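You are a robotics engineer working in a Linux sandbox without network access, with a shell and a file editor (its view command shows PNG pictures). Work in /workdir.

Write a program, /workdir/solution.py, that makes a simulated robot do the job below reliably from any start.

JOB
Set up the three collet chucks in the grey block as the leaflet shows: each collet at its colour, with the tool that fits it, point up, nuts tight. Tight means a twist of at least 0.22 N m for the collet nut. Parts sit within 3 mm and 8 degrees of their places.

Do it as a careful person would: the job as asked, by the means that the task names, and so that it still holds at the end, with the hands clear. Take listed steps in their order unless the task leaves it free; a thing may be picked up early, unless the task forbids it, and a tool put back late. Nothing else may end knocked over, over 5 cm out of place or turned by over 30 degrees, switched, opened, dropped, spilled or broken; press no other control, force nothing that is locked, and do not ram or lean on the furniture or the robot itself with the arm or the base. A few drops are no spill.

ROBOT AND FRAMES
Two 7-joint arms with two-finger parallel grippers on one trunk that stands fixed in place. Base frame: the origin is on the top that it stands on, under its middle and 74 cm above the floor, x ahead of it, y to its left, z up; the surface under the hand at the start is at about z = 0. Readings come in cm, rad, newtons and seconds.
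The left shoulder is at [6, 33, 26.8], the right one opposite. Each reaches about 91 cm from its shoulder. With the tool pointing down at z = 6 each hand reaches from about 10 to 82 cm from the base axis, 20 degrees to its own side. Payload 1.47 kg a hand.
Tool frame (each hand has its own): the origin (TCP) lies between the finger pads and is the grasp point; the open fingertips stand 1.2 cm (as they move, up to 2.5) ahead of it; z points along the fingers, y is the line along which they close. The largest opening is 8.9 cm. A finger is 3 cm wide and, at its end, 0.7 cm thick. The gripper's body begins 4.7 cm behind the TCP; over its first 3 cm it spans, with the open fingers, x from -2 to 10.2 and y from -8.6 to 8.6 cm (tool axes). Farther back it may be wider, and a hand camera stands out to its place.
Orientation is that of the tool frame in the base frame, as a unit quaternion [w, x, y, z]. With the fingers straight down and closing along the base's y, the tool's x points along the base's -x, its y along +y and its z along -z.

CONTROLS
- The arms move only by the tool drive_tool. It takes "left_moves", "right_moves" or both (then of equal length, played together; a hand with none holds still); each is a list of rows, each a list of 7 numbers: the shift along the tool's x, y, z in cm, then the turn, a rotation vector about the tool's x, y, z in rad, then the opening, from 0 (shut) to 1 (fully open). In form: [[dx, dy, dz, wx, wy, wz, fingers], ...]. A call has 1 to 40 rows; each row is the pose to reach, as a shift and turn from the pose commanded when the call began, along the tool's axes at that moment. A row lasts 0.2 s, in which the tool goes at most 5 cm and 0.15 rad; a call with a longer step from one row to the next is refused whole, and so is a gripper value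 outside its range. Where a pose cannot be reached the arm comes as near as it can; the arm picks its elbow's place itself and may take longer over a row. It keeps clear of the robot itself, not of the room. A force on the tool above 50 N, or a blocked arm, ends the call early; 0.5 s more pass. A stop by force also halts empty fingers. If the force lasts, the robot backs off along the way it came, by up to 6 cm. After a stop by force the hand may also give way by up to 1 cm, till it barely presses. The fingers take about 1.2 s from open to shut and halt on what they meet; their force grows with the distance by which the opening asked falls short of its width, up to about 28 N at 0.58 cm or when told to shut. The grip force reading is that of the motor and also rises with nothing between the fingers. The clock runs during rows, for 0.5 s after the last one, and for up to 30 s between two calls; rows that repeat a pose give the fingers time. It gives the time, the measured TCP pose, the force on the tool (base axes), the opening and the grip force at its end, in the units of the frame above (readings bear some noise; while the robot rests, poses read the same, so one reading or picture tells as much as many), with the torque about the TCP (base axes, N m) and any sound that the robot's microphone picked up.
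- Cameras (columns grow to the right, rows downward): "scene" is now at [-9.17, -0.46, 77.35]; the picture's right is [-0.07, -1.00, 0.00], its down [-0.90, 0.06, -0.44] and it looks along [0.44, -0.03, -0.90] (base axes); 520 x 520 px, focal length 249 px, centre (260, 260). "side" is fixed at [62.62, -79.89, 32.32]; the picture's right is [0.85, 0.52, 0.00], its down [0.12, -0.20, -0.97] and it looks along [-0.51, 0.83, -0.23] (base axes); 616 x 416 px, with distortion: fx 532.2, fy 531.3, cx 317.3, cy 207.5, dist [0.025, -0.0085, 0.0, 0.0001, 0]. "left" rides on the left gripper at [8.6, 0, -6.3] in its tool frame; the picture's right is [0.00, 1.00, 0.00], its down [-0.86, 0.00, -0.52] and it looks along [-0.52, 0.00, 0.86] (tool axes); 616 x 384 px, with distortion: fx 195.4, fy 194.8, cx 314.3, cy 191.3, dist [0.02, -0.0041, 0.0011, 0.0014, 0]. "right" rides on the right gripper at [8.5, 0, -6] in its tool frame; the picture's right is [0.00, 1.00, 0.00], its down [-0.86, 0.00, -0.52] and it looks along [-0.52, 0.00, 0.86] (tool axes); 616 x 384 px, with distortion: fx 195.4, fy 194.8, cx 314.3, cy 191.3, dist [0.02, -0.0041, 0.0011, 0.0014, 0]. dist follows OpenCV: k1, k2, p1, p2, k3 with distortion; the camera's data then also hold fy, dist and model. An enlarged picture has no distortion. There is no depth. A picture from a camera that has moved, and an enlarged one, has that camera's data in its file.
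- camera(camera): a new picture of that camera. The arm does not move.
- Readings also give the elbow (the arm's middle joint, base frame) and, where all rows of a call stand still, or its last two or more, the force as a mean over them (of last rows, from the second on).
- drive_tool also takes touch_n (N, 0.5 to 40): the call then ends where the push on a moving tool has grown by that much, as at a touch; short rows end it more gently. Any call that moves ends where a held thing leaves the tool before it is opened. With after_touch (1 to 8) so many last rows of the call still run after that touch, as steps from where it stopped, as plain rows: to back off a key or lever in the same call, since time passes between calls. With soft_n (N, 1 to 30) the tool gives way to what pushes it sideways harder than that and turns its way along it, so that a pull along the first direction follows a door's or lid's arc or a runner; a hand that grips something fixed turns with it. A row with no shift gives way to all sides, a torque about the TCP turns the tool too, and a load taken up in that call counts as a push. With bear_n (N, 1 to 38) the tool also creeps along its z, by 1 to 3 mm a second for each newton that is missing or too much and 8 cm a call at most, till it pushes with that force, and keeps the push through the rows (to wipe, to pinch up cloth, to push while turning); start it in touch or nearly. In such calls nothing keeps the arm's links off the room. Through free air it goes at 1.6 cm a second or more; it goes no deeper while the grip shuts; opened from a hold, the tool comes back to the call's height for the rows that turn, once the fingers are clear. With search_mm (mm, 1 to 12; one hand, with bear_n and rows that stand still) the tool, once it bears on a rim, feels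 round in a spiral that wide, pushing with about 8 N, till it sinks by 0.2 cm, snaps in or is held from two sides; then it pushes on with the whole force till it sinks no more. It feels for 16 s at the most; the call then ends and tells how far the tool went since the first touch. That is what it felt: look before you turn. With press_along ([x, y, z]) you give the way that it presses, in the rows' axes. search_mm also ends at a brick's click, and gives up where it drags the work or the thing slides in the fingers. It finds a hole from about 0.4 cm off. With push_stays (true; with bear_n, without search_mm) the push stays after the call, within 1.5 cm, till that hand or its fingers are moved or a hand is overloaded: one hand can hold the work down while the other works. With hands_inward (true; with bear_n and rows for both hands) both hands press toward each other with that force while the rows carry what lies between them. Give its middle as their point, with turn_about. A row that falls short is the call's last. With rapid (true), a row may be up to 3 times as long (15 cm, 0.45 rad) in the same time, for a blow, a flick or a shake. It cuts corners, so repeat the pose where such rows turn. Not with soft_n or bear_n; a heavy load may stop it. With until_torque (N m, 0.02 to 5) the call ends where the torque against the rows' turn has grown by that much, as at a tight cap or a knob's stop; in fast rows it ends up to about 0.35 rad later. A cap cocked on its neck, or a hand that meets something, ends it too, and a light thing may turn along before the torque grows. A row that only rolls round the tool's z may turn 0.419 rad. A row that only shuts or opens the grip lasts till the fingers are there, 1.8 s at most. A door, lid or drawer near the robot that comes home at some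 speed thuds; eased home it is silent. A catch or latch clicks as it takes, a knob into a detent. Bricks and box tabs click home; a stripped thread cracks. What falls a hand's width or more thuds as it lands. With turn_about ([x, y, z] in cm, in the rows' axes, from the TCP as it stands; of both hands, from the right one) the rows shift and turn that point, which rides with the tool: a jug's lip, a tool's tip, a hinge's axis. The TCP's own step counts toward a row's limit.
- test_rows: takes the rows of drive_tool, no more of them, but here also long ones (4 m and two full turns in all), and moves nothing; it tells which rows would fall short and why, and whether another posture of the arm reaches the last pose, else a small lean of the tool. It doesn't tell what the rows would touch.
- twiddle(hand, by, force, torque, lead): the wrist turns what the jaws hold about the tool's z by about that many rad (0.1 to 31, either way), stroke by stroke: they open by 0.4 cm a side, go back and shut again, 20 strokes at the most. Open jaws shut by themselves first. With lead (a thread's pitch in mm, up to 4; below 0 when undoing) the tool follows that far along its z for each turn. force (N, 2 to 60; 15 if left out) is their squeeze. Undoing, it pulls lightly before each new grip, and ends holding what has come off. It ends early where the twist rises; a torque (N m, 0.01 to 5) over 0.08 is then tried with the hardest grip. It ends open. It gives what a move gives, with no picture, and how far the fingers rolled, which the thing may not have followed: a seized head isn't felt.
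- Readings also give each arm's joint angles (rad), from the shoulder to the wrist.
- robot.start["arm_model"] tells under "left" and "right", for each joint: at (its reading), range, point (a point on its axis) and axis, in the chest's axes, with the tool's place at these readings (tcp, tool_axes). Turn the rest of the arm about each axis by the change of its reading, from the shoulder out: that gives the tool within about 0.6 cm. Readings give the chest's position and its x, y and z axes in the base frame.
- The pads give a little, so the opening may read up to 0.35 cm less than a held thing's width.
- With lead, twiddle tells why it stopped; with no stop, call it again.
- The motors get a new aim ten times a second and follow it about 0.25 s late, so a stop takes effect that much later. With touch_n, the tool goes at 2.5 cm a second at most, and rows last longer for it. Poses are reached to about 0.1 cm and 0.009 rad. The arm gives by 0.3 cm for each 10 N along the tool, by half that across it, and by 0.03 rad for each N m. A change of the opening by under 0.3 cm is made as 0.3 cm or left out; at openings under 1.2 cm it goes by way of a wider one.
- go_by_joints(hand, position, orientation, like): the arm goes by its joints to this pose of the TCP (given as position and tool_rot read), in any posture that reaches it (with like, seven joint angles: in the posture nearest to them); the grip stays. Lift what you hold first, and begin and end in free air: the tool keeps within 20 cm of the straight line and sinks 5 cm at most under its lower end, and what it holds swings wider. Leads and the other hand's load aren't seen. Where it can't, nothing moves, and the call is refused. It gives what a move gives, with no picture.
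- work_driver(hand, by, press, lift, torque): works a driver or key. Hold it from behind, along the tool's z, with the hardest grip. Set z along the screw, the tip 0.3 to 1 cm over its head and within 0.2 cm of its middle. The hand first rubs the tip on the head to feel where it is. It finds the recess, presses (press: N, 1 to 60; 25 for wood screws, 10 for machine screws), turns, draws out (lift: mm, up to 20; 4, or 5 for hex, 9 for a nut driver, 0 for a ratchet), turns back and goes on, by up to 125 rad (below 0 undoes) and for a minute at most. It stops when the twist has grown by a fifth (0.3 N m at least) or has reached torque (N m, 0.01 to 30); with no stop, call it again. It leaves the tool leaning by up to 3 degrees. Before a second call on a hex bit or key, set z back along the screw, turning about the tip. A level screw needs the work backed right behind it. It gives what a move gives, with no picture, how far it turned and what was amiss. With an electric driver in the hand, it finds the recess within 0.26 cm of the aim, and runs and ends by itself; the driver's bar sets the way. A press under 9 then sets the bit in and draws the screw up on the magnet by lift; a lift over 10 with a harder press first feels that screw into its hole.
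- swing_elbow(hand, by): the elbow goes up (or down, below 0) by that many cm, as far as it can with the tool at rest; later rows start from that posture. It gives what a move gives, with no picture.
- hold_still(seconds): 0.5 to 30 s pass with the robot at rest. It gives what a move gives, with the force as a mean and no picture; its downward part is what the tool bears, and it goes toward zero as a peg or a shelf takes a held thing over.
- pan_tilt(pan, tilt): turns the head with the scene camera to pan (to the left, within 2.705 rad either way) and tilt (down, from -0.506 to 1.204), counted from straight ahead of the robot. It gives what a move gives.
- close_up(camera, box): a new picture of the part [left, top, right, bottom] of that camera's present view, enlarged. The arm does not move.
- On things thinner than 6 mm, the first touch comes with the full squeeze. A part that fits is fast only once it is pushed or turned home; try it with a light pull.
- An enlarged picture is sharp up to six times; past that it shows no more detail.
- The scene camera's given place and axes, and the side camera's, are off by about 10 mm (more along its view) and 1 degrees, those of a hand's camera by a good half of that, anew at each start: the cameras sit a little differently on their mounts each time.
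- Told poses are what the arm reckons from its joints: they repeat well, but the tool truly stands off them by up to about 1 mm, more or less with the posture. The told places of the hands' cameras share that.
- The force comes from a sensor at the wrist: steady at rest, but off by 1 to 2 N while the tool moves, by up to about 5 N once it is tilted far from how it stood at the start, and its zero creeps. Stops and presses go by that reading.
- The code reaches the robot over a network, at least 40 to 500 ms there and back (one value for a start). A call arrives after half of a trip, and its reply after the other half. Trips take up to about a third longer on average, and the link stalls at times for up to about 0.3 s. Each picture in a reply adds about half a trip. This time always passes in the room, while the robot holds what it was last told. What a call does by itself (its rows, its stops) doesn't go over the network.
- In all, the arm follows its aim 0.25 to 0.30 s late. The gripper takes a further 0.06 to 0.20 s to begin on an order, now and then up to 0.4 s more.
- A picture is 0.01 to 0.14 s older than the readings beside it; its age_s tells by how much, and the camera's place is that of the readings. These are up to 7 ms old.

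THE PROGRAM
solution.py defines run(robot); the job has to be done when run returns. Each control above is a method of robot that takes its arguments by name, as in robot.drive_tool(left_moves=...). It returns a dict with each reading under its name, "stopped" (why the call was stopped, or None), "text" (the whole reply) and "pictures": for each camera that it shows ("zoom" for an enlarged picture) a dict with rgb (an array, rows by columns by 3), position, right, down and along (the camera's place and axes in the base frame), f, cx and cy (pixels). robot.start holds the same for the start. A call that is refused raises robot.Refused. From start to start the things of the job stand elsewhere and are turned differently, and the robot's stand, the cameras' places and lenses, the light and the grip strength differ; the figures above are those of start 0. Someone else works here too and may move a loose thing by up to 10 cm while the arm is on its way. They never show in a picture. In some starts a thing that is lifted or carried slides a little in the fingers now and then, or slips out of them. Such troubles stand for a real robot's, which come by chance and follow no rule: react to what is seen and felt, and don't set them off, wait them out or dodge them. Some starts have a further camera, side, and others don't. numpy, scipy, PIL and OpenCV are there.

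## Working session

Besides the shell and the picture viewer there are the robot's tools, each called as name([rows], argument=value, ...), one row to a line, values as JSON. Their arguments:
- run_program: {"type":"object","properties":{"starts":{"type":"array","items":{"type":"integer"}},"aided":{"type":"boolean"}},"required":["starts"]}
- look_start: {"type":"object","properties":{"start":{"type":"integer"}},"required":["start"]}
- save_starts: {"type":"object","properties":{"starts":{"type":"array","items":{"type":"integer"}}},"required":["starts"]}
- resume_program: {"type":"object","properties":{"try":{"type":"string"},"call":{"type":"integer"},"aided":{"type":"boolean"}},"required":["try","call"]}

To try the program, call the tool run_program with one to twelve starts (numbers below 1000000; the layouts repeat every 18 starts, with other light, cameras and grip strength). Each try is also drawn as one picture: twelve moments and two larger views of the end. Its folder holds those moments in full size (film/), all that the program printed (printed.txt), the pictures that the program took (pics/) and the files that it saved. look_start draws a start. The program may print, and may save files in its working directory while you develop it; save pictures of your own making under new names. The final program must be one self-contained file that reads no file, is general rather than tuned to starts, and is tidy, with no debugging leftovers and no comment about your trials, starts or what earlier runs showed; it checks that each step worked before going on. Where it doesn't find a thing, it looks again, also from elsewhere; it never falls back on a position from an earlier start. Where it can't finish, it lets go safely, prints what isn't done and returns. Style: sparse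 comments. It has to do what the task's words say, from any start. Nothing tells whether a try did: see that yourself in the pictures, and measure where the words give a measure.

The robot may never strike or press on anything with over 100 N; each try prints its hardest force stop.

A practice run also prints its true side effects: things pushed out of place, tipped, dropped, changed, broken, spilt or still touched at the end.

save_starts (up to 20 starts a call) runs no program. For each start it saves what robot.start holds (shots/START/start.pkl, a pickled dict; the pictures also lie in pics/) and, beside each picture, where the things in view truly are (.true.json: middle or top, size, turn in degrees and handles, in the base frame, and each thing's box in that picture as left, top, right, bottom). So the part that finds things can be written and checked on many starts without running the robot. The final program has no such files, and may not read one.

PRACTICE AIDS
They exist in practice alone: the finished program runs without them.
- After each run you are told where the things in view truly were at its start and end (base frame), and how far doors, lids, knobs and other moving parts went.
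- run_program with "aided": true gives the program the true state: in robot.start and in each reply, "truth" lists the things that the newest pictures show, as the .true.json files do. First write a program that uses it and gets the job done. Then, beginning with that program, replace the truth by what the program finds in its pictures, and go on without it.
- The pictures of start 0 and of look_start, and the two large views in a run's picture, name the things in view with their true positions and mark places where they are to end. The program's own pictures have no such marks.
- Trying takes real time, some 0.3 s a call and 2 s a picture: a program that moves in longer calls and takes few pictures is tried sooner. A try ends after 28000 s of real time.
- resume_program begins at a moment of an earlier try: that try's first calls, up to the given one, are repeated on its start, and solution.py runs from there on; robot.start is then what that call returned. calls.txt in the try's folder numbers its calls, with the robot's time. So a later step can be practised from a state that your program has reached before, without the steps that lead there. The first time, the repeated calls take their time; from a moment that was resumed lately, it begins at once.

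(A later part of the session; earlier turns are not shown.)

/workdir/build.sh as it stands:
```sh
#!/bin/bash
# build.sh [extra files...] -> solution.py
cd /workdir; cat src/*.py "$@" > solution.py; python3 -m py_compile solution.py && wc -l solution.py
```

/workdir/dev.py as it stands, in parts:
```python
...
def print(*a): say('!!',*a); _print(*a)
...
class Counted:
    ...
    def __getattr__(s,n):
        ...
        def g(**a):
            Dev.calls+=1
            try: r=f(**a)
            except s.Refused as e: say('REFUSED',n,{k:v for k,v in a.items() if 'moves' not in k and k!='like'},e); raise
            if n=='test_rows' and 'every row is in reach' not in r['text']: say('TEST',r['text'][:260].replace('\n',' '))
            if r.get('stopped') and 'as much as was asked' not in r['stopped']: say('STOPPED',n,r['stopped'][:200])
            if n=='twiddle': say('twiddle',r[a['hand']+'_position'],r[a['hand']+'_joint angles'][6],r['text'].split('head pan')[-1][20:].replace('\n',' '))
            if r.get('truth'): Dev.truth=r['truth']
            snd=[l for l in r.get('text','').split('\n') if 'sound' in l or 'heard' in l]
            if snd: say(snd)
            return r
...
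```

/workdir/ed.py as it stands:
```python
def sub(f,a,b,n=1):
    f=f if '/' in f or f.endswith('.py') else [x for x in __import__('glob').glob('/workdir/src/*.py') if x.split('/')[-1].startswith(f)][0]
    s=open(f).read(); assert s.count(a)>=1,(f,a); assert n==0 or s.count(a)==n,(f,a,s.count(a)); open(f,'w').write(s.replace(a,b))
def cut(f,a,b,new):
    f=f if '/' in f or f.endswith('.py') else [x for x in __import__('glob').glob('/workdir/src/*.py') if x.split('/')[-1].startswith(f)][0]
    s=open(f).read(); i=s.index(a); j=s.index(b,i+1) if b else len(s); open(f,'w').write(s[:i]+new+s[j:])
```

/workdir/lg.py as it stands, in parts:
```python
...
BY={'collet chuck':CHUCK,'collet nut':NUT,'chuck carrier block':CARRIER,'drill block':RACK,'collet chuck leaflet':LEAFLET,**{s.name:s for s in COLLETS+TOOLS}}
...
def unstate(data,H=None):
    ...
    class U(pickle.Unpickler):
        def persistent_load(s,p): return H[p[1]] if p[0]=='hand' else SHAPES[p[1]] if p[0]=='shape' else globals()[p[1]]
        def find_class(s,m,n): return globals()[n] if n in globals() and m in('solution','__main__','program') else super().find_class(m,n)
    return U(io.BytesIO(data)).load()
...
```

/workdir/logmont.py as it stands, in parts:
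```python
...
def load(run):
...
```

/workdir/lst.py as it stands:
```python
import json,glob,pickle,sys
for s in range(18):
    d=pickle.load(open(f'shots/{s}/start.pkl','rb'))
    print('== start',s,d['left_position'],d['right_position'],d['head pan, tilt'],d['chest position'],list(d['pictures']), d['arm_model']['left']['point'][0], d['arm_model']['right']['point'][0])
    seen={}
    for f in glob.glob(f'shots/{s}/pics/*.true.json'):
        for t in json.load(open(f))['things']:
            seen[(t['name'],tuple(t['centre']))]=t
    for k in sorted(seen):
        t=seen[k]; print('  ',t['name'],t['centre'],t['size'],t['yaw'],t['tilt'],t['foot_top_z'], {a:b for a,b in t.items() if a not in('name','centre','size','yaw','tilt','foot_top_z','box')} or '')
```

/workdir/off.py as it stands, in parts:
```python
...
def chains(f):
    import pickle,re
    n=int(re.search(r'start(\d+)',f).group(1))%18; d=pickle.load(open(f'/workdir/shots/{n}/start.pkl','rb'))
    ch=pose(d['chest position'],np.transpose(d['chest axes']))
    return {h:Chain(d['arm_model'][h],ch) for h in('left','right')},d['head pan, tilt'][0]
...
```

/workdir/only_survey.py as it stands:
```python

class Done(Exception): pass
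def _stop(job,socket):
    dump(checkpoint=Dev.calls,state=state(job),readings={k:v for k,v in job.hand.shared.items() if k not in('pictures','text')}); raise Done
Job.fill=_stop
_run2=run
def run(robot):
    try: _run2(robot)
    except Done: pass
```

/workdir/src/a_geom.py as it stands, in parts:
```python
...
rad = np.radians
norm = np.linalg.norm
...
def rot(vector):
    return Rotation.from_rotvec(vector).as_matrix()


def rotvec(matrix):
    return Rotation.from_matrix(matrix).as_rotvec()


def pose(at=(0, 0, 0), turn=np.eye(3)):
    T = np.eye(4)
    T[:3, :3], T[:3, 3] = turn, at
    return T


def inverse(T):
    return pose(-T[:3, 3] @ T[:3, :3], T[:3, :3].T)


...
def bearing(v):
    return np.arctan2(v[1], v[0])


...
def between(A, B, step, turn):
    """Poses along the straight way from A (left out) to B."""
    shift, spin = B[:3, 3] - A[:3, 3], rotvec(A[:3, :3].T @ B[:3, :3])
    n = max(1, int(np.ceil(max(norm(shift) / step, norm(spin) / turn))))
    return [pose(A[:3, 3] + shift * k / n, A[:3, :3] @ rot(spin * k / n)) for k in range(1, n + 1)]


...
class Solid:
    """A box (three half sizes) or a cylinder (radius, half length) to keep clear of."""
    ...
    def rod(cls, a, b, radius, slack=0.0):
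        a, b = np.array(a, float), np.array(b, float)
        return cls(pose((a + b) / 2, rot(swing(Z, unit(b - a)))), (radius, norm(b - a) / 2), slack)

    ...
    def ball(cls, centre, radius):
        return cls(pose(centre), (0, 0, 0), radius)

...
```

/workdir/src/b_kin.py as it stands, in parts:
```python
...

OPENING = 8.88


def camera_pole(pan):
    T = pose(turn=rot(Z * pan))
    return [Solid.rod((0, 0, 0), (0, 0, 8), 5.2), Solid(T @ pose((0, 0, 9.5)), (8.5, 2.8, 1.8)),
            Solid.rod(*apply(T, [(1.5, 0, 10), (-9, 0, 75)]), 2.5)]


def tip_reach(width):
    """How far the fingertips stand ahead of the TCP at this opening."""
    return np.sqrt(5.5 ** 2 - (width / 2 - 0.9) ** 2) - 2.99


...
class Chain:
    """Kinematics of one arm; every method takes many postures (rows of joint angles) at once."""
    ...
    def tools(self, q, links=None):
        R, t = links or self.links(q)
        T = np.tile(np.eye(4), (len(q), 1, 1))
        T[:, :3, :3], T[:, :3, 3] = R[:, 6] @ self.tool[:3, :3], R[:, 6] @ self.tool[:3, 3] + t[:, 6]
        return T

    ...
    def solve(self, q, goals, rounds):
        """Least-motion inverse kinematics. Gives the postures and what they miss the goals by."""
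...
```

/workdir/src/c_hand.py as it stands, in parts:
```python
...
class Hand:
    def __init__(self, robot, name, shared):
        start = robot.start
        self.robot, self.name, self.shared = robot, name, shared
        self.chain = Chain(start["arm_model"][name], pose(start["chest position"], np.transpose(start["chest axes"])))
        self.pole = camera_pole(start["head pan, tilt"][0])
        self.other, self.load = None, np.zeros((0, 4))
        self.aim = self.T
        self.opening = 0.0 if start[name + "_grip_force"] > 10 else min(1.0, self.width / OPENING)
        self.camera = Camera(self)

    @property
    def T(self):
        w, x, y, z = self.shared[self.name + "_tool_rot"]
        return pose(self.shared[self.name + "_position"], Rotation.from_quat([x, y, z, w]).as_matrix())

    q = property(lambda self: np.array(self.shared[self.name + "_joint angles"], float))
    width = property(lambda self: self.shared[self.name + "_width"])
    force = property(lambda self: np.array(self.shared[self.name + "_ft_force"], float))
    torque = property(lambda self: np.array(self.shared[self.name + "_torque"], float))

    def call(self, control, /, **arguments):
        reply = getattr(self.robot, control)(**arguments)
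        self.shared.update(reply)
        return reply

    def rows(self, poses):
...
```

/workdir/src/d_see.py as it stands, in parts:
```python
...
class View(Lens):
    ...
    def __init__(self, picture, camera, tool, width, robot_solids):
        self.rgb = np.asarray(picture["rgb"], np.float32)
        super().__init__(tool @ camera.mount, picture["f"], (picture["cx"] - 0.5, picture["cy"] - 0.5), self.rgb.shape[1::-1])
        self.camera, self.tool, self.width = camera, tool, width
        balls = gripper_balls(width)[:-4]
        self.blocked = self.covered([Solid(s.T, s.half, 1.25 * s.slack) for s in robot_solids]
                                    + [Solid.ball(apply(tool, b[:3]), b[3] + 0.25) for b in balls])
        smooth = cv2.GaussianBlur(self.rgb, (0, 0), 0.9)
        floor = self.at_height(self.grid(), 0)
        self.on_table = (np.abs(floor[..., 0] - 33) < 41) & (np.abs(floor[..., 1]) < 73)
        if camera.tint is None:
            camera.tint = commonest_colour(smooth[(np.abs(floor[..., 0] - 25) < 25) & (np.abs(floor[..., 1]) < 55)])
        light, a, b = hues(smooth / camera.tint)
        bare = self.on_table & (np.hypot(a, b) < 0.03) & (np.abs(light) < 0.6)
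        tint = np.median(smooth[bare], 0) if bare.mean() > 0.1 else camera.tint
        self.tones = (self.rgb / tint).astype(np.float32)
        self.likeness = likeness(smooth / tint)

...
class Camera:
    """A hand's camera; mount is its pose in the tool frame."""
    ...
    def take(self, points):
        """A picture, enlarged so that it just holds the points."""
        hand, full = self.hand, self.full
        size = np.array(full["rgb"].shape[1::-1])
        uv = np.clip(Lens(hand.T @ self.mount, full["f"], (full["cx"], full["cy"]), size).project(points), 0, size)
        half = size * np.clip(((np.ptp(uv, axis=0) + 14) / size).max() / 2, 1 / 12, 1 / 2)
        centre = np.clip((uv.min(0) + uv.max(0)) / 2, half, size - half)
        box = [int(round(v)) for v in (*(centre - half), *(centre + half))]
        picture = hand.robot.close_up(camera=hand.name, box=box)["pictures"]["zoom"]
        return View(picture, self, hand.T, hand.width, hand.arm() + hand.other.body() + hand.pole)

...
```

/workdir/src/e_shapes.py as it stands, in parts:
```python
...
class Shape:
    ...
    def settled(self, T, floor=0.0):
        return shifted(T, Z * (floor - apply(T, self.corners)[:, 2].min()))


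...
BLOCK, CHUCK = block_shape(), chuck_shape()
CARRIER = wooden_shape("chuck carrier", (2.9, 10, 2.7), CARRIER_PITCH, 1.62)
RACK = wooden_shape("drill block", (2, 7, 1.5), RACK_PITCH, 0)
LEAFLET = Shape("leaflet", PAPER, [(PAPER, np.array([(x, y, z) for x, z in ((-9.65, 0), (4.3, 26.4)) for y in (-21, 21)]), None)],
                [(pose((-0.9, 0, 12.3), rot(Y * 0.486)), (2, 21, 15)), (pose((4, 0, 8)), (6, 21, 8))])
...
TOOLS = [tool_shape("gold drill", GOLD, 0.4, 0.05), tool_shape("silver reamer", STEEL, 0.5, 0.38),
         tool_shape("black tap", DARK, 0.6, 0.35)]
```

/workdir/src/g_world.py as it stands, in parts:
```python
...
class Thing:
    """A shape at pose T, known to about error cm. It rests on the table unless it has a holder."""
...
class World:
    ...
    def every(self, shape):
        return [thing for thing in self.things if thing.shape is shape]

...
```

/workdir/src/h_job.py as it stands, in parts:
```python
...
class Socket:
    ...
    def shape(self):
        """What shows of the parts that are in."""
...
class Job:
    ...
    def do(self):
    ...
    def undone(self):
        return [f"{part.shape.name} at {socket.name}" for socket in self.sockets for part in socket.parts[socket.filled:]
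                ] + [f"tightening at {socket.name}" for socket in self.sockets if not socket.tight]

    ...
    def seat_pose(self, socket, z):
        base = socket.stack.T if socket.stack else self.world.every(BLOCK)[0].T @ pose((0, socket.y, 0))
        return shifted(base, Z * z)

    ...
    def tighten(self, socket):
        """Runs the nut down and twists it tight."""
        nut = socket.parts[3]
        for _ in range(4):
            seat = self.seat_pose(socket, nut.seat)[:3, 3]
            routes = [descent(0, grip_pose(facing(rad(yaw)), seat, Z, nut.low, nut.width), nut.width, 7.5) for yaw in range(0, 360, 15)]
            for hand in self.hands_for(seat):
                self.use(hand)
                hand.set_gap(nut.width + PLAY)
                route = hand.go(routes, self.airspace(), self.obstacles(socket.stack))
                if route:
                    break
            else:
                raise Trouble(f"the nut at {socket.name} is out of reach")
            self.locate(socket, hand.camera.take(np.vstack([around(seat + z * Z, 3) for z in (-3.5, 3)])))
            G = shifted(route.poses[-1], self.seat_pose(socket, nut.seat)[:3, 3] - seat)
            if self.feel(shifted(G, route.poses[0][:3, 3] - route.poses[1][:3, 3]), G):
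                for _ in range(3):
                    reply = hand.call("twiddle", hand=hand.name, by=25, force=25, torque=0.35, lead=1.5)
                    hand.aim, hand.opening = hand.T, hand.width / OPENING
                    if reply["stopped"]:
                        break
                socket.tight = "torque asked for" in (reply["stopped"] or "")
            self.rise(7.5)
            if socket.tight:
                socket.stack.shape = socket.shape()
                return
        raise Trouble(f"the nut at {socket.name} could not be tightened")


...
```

View /workdir/v/a.png

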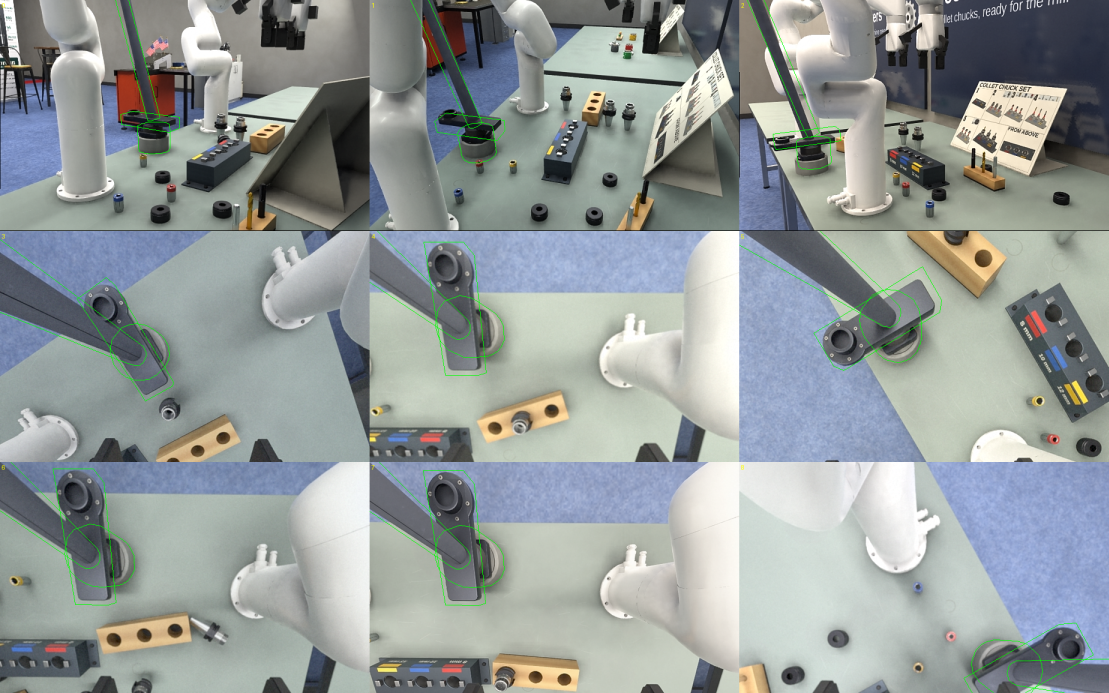

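```bash
cd /workdir; python3 - <<'E'
from ed import *
cut('b_kin','def camera_pole','def tip_reach','''POLE = [Solid.rod((0, 0, 0), (0, 0, 8), 5.2), Solid(pose((-1.6, 0, 9.3)), (9.7, 2.9, 1.8)),
        Solid.rod((0.2, 0, 10), (-19.5, 0, 75), 2.0), Solid.ball((-14, 0, 78), 9)]


''')
sub('b_kin','OPENING = 8.88\n\n\n','OPENING = 8.88\n')
sub('c_hand','        self.pole = camera_pole(start["head pan, tilt"][0])\n','')
sub('c_hand','self.pole','POLE',0)
sub('d_see','hand.pole','POLE',0)
sub('h_job','hand.pole','POLE',0)
sub('dev.py','h.pole','POLE',0)
sub('d_see','Solid(s.T, s.half, 1.25 * s.slack) for s in robot_solids','Solid(s.T, s.half, s.slack + 0.5) for s in robot_solids')
E
cat ro.py; python3 lst.py | head -40; grep -n "def " t1.py off.py | head -30
```

```text
# re-run observe on all survey pictures of runs
from lg import *
import json
def truth(n):
    T={}
    for f in glob.glob(f'/workdir/shots/{n%18}/pics/*.true.json'):
        for t in json.load(open(f))['things']: T[t['name'],tuple(np.round(t['centre']))]=t
    return list(T.values())
for run in sys.argv[1:]:
    W=World(); hist=[]; t0=time.time()
    for n,e in pictures(run).items():
        if e['tag'].startswith('look'): W.observe(mkview(e)); hist.append(sum(W.due[s]-len(W.every(s)) for s in W.due))
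    errs=[]
    for u in truth(int(run.split('_')[1])):
        c=[(norm((np.array(u['centre'])-(t.T[:3,3] if t.shape is LEAFLET else t.middle))[:2]),t) for t in W.things if BY[u['name']] is t.shape]
        d,t=min(c,key=lambda x:x[0]) if c else (99,None)
        if not t or d>t.error+.1 or t.shape.round and (u['tilt']>45)==t.upright: errs.append((u['name'],round(float(d),2),t and round(float(t.error),2),t and t.T[2,2].round(1)))
    print(run,hist,round(time.time()-t0),errs,[b.T[:2,3] for b in W.every(BLOCK)])
== start 0 [35.87, 29.3, 33.03] [39.04, -3.3, 33.79] [-0.066, 1.117] [-0.02, -0.0, 26.8] ['scene', 'right', 'left', 'side'] [6.0, 33.0, 0.0] [6.0, -33.0, 0.0]
   black tap [46.2, -28.4, 4.9] [1.2, 1.2, 8.8] -95.0 0 [0.5, 9.3] 
   blue collet [19.3, -36.3, 1.7] [2.0, 2.0, 3.4] 56.0 0 [0.0, 3.4] 
   chuck carrier block [30.5, 24.0, 2.7] [20.0, 5.8, 5.4] -90.0 0 [0.0, 5.4] 
   collet chuck [14.3, 20.5, 4.8] [4.3, 4.6, 9.6] -136.0 0 [0.0, 9.6] 
   collet chuck [20.7, 10.9, 2.2] [4.3, 4.6, 9.6] 33.0 79 [-1.7, 6.1] 
   collet chuck [22.0, 19.7, 4.8] [4.3, 4.6, 9.6] 158.0 0 [0.0, 9.6] 
   collet chuck leaflet [53.6, 1.2, 13.3] [42.0, 19.3, 26.5] -106.0 0 [0.0, 26.5] 
   collet nut [17.9, -19.4, 1.0] [3.8, 3.8, 2.0] 176.0 0 [0.0, 2.1] 
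   collet nut [28.3, -34.3, 1.0] [3.8, 3.8, 2.0] -47.0 0 [0.0, 2.1] 
   collet nut [37.6, -26.4, 1.0] [3.8, 3.8, 2.0] 49.0 0 [0.0, 2.1] 
   drill block [45.8, -33.1, 1.5] [14.0, 4.0, 3.0] -95.0 0 [0.0, 3.0] 
   gold drill [45.8, -33.1, 4.9] [0.8, 0.8, 8.8] -95.0 0 [0.5, 9.3] 
   red collet [25.8, -27.0, 1.7] [2.0, 2.0, 3.4] 135.0 0 [0.0, 3.4] 
   silver reamer [45.4, -37.9, 4.9] [1.0, 1.0, 8.8] -95.0 0 [0.5, 9.3] 
   yellow collet [7.5, -14.3, 1.7] [2.0, 2.0, 3.4] 96.0 0 [0.0, 3.4] 
== start 1 [38.97, 41.45, 34.91] [46.19, 1.89, 35.14] [0.201, 1.141] [-0.0, -0.0, 26.81] ['scene', 'right', 'left', 'side'] [6.0, 33.0, 0.0] [6.0, -33.0, 0.0]
   black tap [49.1, -14.1, 4.9] [1.2, 1.2, 8.8] -107.0 0 [0.5, 9.3] 
   blue collet [6.9, -22.0, 1.7] [2.0, 2.0, 3.4] -61.0 0 [0.0, 3.4] 
   chuck carrier block [30.5, 34.0, 2.7] [20.0, 5.8, 5.4] -90.0 0 [0.0, 5.4] 
   collet chuck [19.3, 34.7, 4.8] [4.3, 4.6, 9.6] -175.0 0 [0.0, 9.6] 
   collet chuck [36.9, 25.8, 4.8] [4.3, 4.6, 9.6] 82.0 0 [0.0, 9.6] 
   collet chuck [43.6, 24.6, 4.8] [4.3, 4.6, 9.6] 170.0 0 [0.0, 9.6] 
   collet chuck leaflet [61.0, 17.9, 13.3] [42.0, 19.3, 26.5] -96.0 0 [0.0, 26.5] 
   collet nut [26.7, -21.3, 1.0] [3.8, 3.8, 2.0] -102.0 0 [0.0, 2.1] 
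   collet nut [38.9, -19.3, 1.0] [3.8, 3.8, 2.0] 171.0 0 [0.0, 2.1] 
   collet nut [40.9, -5.6, 1.0] [3.8, 3.8, 2.0] 135.0 0 [0.0, 2.1] 
   drill block [47.7, -18.7, 1.5] [14.0, 4.0, 3.0] -107.0 0 [0.0, 3.0] 
   gold drill [47.7, -18.7, 4.9] [0.8, 0.8, 8.8] -107.0 0 [0.5, 9.3] 
   red collet [6.0, -10.2, 1.7] [2.0, 2.0, 3.4] 57.0 0 [0.0, 3.4] 
   silver reamer [46.3, -23.3, 4.9] [1.0, 1.0, 8.8] -107.0 0 [0.5, 9.3] 
   yellow collet [14.8, -7.9, 1.7] [2.0, 2.0, 3.4] 5.0 0 [0.0, 3.4] 
== start 2 [37.5, 11.17, 34.27] [34.78, -18.02, 33.89] [-0.319, 1.051] [0.01, -0.01, 26.8] ['scene', 'right', 'left', 'side'] [6.0, 33.0, 0.0] [6.0, -33.0, 0.0]
   black tap [40.4, -33.1, 4.9] [1.2, 1.2, 8.8] -92.0 0 [0.5, 9.3] 
   blue collet [15.9, -46.7, 1.7] [2.0, 2.0, 3.4] 11.0 0 [0.0, 3.4] 
   chuck carrier block [18.9, 9.2, 2.7] [20.0, 5.8, 5.4] -72.0 0 [0.0, 5.4] 
   collet chuck [18.9, 9.2, 5.4] [4.3, 4.6, 9.6] -72.0 0 [0.6, 10.2] 
   collet chuck [39.8, 11.4, 4.8] [4.3, 4.6, 9.6] 152.0 0 [0.0, 9.6] 
   collet chuck [40.4, 0.4, 4.8] [4.3, 4.6, 9.6] -152.0 0 [0.0, 9.6] 
   collet chuck leaflet [64.8, -21.8, 13.3] [42.0, 19.3, 26.5] -91.0 0 [0.0, 26.5] 
t1.py:1:def run(robot):
t1.py:21:    def blobs(m):
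off.py:8:    def __init__(s,mount): s.tint=None; s.mount=mount; s.calibrated=True
off.py:9:def chains(f):
off.py:14:def mkview(e,cam=None,ch=None):
off.py:24:def draw(view,shape,seen,im=None,colour=(0,255,0),z=1):
off.py:31:def true_pose(t):
off.py:34:def sets():
off.py:42:def overlay(v,things,z=1):Traceback (most recent call last):
  File "/workdir/lst.py", line 10, in <module>
    t=seen[k]; print('  ',t['name'],t['centre'],t['size'],t['yaw'],t['tilt'],t['foot_top_z'], {a:b for a,b in t.items() if a not in('name','centre','size','yaw','tilt','foot_top_z','box')} or '')
               ~~~~~^^^^^^^^^^^^^^^^^^^^^^^^^^^^^^^^^^^^^^^^^^^^^^^^^^^^^^^^^^^^^^^^^^^^^^^^^^^^^^^^^^^^^^^^^^^^^^^^^^^^^^^^^^^^^^^^^^^^^^^^^^^^^^^^^^^^^^^^^^^^^^^^^^^^^^^^^^^^^^^^^^^^^^^^^^^^^^^
BrokenPipeError: [Errno 32] Broken pipe
```

```bash
cd /workdir; sed -n 28,34p off.py; grep -h "" runs/004_start0/printed.txt | head -20; cat runs/024_start*/say.txt | grep -E "TEST|REFUSED|STOPPED|FAILED" | head -20; cat runs/023_start0/say.txt 2>/dev/null | head -60
```

```text
    return im
import pickle
BY={'collet chuck':CHUCK,'collet nut':NUT,'chuck carrier block':CARRIER,'drill block':RACK,'collet chuck leaflet':LEAFLET,**{s.name:s for s in COLLETS+TOOLS}}
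def true_pose(t):
    sh=BY[t['name']]; R=rot(Z*rad(t['yaw']+(90 if sh in(CARRIER,RACK,LEAFLET) else 0)))
    return sh,pose(np.array(t['centre'])-Z*sh.length/2,R)
def sets():
 t 2.1 [35.94, -20.04, 24.96] [0.001, 0.0, 1.0, 0.002] F [0.1, 0.0, 0.1] T [0.0, 0.01, 0.0] w 8.88 g 0.0 None
 t 3.4 [35.94, -19.99, 24.95] [0.001, -0.001, 1.0, 0.0] F [-0.3, 0.1, 0.1] T [-0.02, -0.05, 0.0] w 8.88 g 0.0 None
 t 4.7 [35.94, -19.99, 24.95] [0.001, -0.001, 1.0, 0.0] F [0.0, 0.2, 0.0] T [-0.02, 0.0, 0.0] w 8.88 g 0.1 None
 t 5.9 [35.94, -19.99, 24.95] [0.001, -0.001, 1.0, 0.0] F [0.1, 0.3, -0.1] T [-0.04, 0.01, 0.0] w 8.88 g 0.0 None
['stopped', 'text', 'taken', 'truth', 'pictures']
[ 8.448 -0.103 -6.047] [0.001 1.    0.   ] [-0.517  0.     0.856]
 t 8.6 [33.0, -24.04, 21.95] [0.0, -0.421, 0.907, -0.001] F [0.4, 0.0, 0.3] T [0.0, 0.06, 0.01] w 8.88 g 0.0 None
 t 9.9 [32.99, -24.03, 22.0] [0.0, -0.422, 0.907, -0.001] F [0.2, -0.2, 0.0] T [0.04, 0.03, 0.01] w 8.88 g 0.1 None
 t 11.1 [32.99, -24.03, 22.0] [0.0, -0.422, 0.907, -0.001] F [-0.1, 0.0, 0.3] T [0.01, -0.01, 0.01] w 8.88 g 0.1 None
 t 12.4 [32.99, -24.03, 22.0] [0.0, -0.422, 0.907, -0.001] F [0.0, 0.0, 0.0] T [0.01, 0.0, 0.02] w 8.88 g 0.1 None
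['stopped', 'text', 'taken', 'truth', 'pictures']
[ 8.556 -0.087 -6.013] [ 0.001  1.    -0.   ] [-0.518  0.001  0.855]
 t 16.2 [36.02, -29.96, 22.01] [-0.003, 0.345, 0.939, 0.0] F [-0.4, 0.2, 0.0] T [-0.04, -0.06, 0.0] w 8.88 g 0.1 None
 t 17.5 [36.02, -29.96, 22.02] [-0.003, 0.343, 0.939, 0.0] F [-0.1, 0.0, 0.2] T [-0.01, -0.02, 0.0] w 8.88 g 0.0 None
 t 18.8 [36.02, -29.96, 22.01] [-0.003, 0.343, 0.939, 0.0] F [-0.2, 0.2, 0.1] T [-0.03, -0.03, 0.0] w 8.88 g 0.0 None
 t 20.1 [36.02, -29.96, 22.02] [-0.003, 0.343, 0.939, 0.0] F [-0.1, 0.2, -0.1] T [-0.04, -0.01, 0.0] w 8.88 g 0.1 None
['stopped', 'text', 'taken', 'truth', 'pictures']
[ 8.388 -0.11  -5.983] [ 0.003  1.    -0.001] [-0.518  0.002  0.855]
 t 23.7 [38.04, -32.99, 25.05] [0.0, 0.0, 1.0, 0.0] F [0.2, 0.2, -0.2] T [-0.02, 0.02, -0.01] w 3.6 g 0.1 None
115.9869749546051cat: 'runs/024_start*/say.txt': No such file or directory
```

```bash
cd /workdir; cat > fake.py <<'E'
# kinematic stand-in for planning tests:  python3 fake.py LAYOUTS
import sys,json
import lg; from lg import *
def truth(n):
    T={}
    for f in glob.glob(f'/workdir/shots/{n%18}/pics/*.true.json'):
        for t in json.load(open(f))['things']: T[t['name'],tuple(np.round(t['centre']))]=t
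    return list(T.values())
def true_things(n,rng):
    out=[]
    for t in truth(n):
        sh=BY.get(t['name'],BLOCK); R=rot(Z*rad(t['yaw']+(90 if sh in(CARRIER,RACK,LEAFLET) else 0)))
        if t['tilt']>45: R=rot(Z*rad(LYING.get((n,round(t['centre'][0])),t['yaw'])))@rot(Y*rad(t['tilt']))@rot(Z*rng.uniform(0,0.001))
        T=pose(np.array(t['centre'])-R@Z*sh.length/2,R)
        if t['tilt']>45: T=sh.settled(T)
        if sh is LEAFLET: T[2,3]=0
        out.append(Thing(sh,T,0.3))
    return out
LYING={}
BLOCKS={0:(27,-5),1:(27,5),2:(27,-20),3:(22,-30),4:(27,-25),5:(27,5),6:(22,-20),7:(22,-10),8:(27,-15),9:(27,-15)}
class Refused(Exception): pass
class Fake:
    Refused=Refused
    def __init__(s,n):
        s.start=pickle.load(open(f'/workdir/shots/{n}/start.pkl','rb')); s.t=0; s.calls=0; s.job=None
        chest=pose(s.start["chest position"], np.transpose(s.start["chest axes"]))
        s.ch={h:Chain(s.start['arm_model'][h],chest) for h in('left','right')}
        s.q={h:np.array(s.start[h+'_joint angles']) for h in s.ch}; s.w={h:8.88 for h in s.ch}; s.grab=3; s.start.update(s.read())
    def T(s,h): return s.ch[h].tools(s.q[h][None])[0]
    def read(s,stopped=None):
        r=dict(stopped=stopped,text=''); s.calls+=1
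        for h in s.ch:
            T=s.T(h); x,y,z,w=Rotation.from_matrix(T[:3,:3]).as_quat()
            r.update({h+'_position':T[:3,3],h+'_tool_rot':[w,x,y,z],h+'_joint angles':s.q[h],h+'_width':s.w[h],h+'_ft_force':[0,0,0],h+'_torque':[0,0,0]})
        return r
    def play(s,a):
        h='left' if 'left_moves' in a else 'right'; rows=np.array(a[h+'_moves']); T0=s.T(h); q=s.q[h][None]; ok=True; last=T0
        for r in rows:
            T=T0@pose(r[:3],rot(r[3:6]))
            for U in between(last,T,3,.15): q,m=s.ch[h].solve(q,U[None],4)
            ok&=m[0]<.3; last=T
        return h,q[0],ok,rows
    def drive_tool(s,**a):
        h,q,ok,rows=s.play(a); s.q[h]=q; s.t+=.2*len(rows)+.8
        P=[pose()]+[pose(r[:3],rot(r[3:6])) for r in rows]
        for A,B in zip(P,P[1:]):
            D=inverse(A)@B; assert norm(D[:3,3])<=5 and norm(rotvec(D[:3,:3]))<=.15,D
        if not ok: say('   fell short')
        s.w[h]=rows[-1,6]*8.88 or s.grab
        return s.read()
    def test_rows(s,**a): return dict(text='every row is in reach' if s.play(a)[2] else 'short')
    def go_by_joints(s,hand,position,orientation,like):
        w,x,y,z=orientation; q,m=s.ch[hand].solve(np.array([like]),pose(position,Rotation.from_quat([x,y,z,w]).as_matrix())[None],10)
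        s.t+=3; s.q[hand]=q[0]; return s.read()
    def hold_still(s,seconds): s.t+=seconds; return s.read()
    def twiddle(s,**a): s.t+=80; return s.read('torque asked for')
LOG=[]
def say(*a): LOG.append(' '.join(map(str,a))); VERBOSE and print(*a)
VERBOSE=False
lg.print=lambda *a:say('!!',*a)
Camera.take=lambda s,p:None
World.observe=lambda s,v:None
World.refine=lambda s,*a:1.0
Job.locate=lambda *a:None
Job.measure_grip=lambda *a:1.0
Job.inspect=lambda j,s,*a:j.seat_pose(s,s.part.seat)
_pick=Job.pick
def pick(j,s,*a): j.hand.robot.grab=s.part.width; say('== pick',s.name,s.part.shape.name); return _pick(j,s,*a)
Job.pick=pick
_go=Hand.go
def go(h,routes,*a,**k):
    t=time.time(); r=_go(h,routes,*a,**k); c=sys._getframe(1).f_code.co_name
    if c!='park' or not r: say(('go' if r and r.cost<4 else '!! go'),c,h.name,f'FAILED {len(routes)}' if not r else f'{r.poses[-1][:3,3].round(1)} yaw {np.degrees(bearing(-r.poses[-1][:3,0])):.0f} pitch {np.degrees(np.arcsin(r.poses[-1][2,0])):.0f} cost {r.cost:.1f} J6 {h.q[5]:.1f}',f'{time.time()-t:.1f}s')
    return r
Hand.go=go
def make(n,seed=0):
    r=Fake(n); j=Job(r); j.world.things=true_things(n,np.random.default_rng(seed))
    if not j.world.every(BLOCK): j.world.things.append(Thing(BLOCK,pose((*BLOCKS[n],0))))
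    for t in j.world.things:
        if t.shape in TOOLS: t.holder=j.world.every(RACK)[0]
    j.search=lambda done,*a:done()
    return r,j
if __name__=='__main__':
    VERBOSE='v' in sys.argv
    for n in np.ravel(eval(sys.argv[1])).tolist():
        LOG.clear(); t=time.time(); r,j=make(n)
        try: j.do()
        except Trouble as e: say('!! STOP',e)
        print('layout',n,f'{time.time()-t:.0f}s calls {r.calls} sim {r.t:.0f}s undone {len(j.undone())}')
        if not VERBOSE:
            out=[f'{p} | {l}' for k,l in enumerate(LOG) if '!!' in l for p in [[x for x in LOG[:k] if '==' in x][-1]]]
            print('\n'.join(list(dict.fromkeys(re.sub(r' [\d.]+s$','',o) for o in out))[:8]))
E
python3 - <<'E'
from fake import *
for n in range(18):
    print(n,[(t['centre'],t['yaw'],t['tilt']) for t in truth(n) if t['tilt']>45 or t['name'] not in BY])
E
```

```text
0 [([20.7, 10.9, 2.2], 33.0, 79)]
1 []
2 []
3 []
4 [([28.6, 5.1, 2.2], -72.0, 74), ([26.4, -4.9, 2.2], 56.0, 74)]
5 []
6 [([14.9, 21.7, 2.1], -119.0, 75)]
7 [([18.7, 8.4, 2.2], -98.0, 74)]
8 []
9 []
10 [([22.7, 18.6, 2.3], 93.0, 90)]
11 [([18.0, 24.3, 2.2], -102.0, 74), ([37.4, 0.7, 2.2], -46.0, 74)]
12 []
13 []
14 [([49.7, 5.5, 2.3], -59.0, 90)]
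15 []
16 [([26.2, 6.9, 2.3], -158.0, 90)]
17 []
```

```bash
cd /workdir; ./build.sh dev.py only_survey.py
```

```text
1843 solution.py
```

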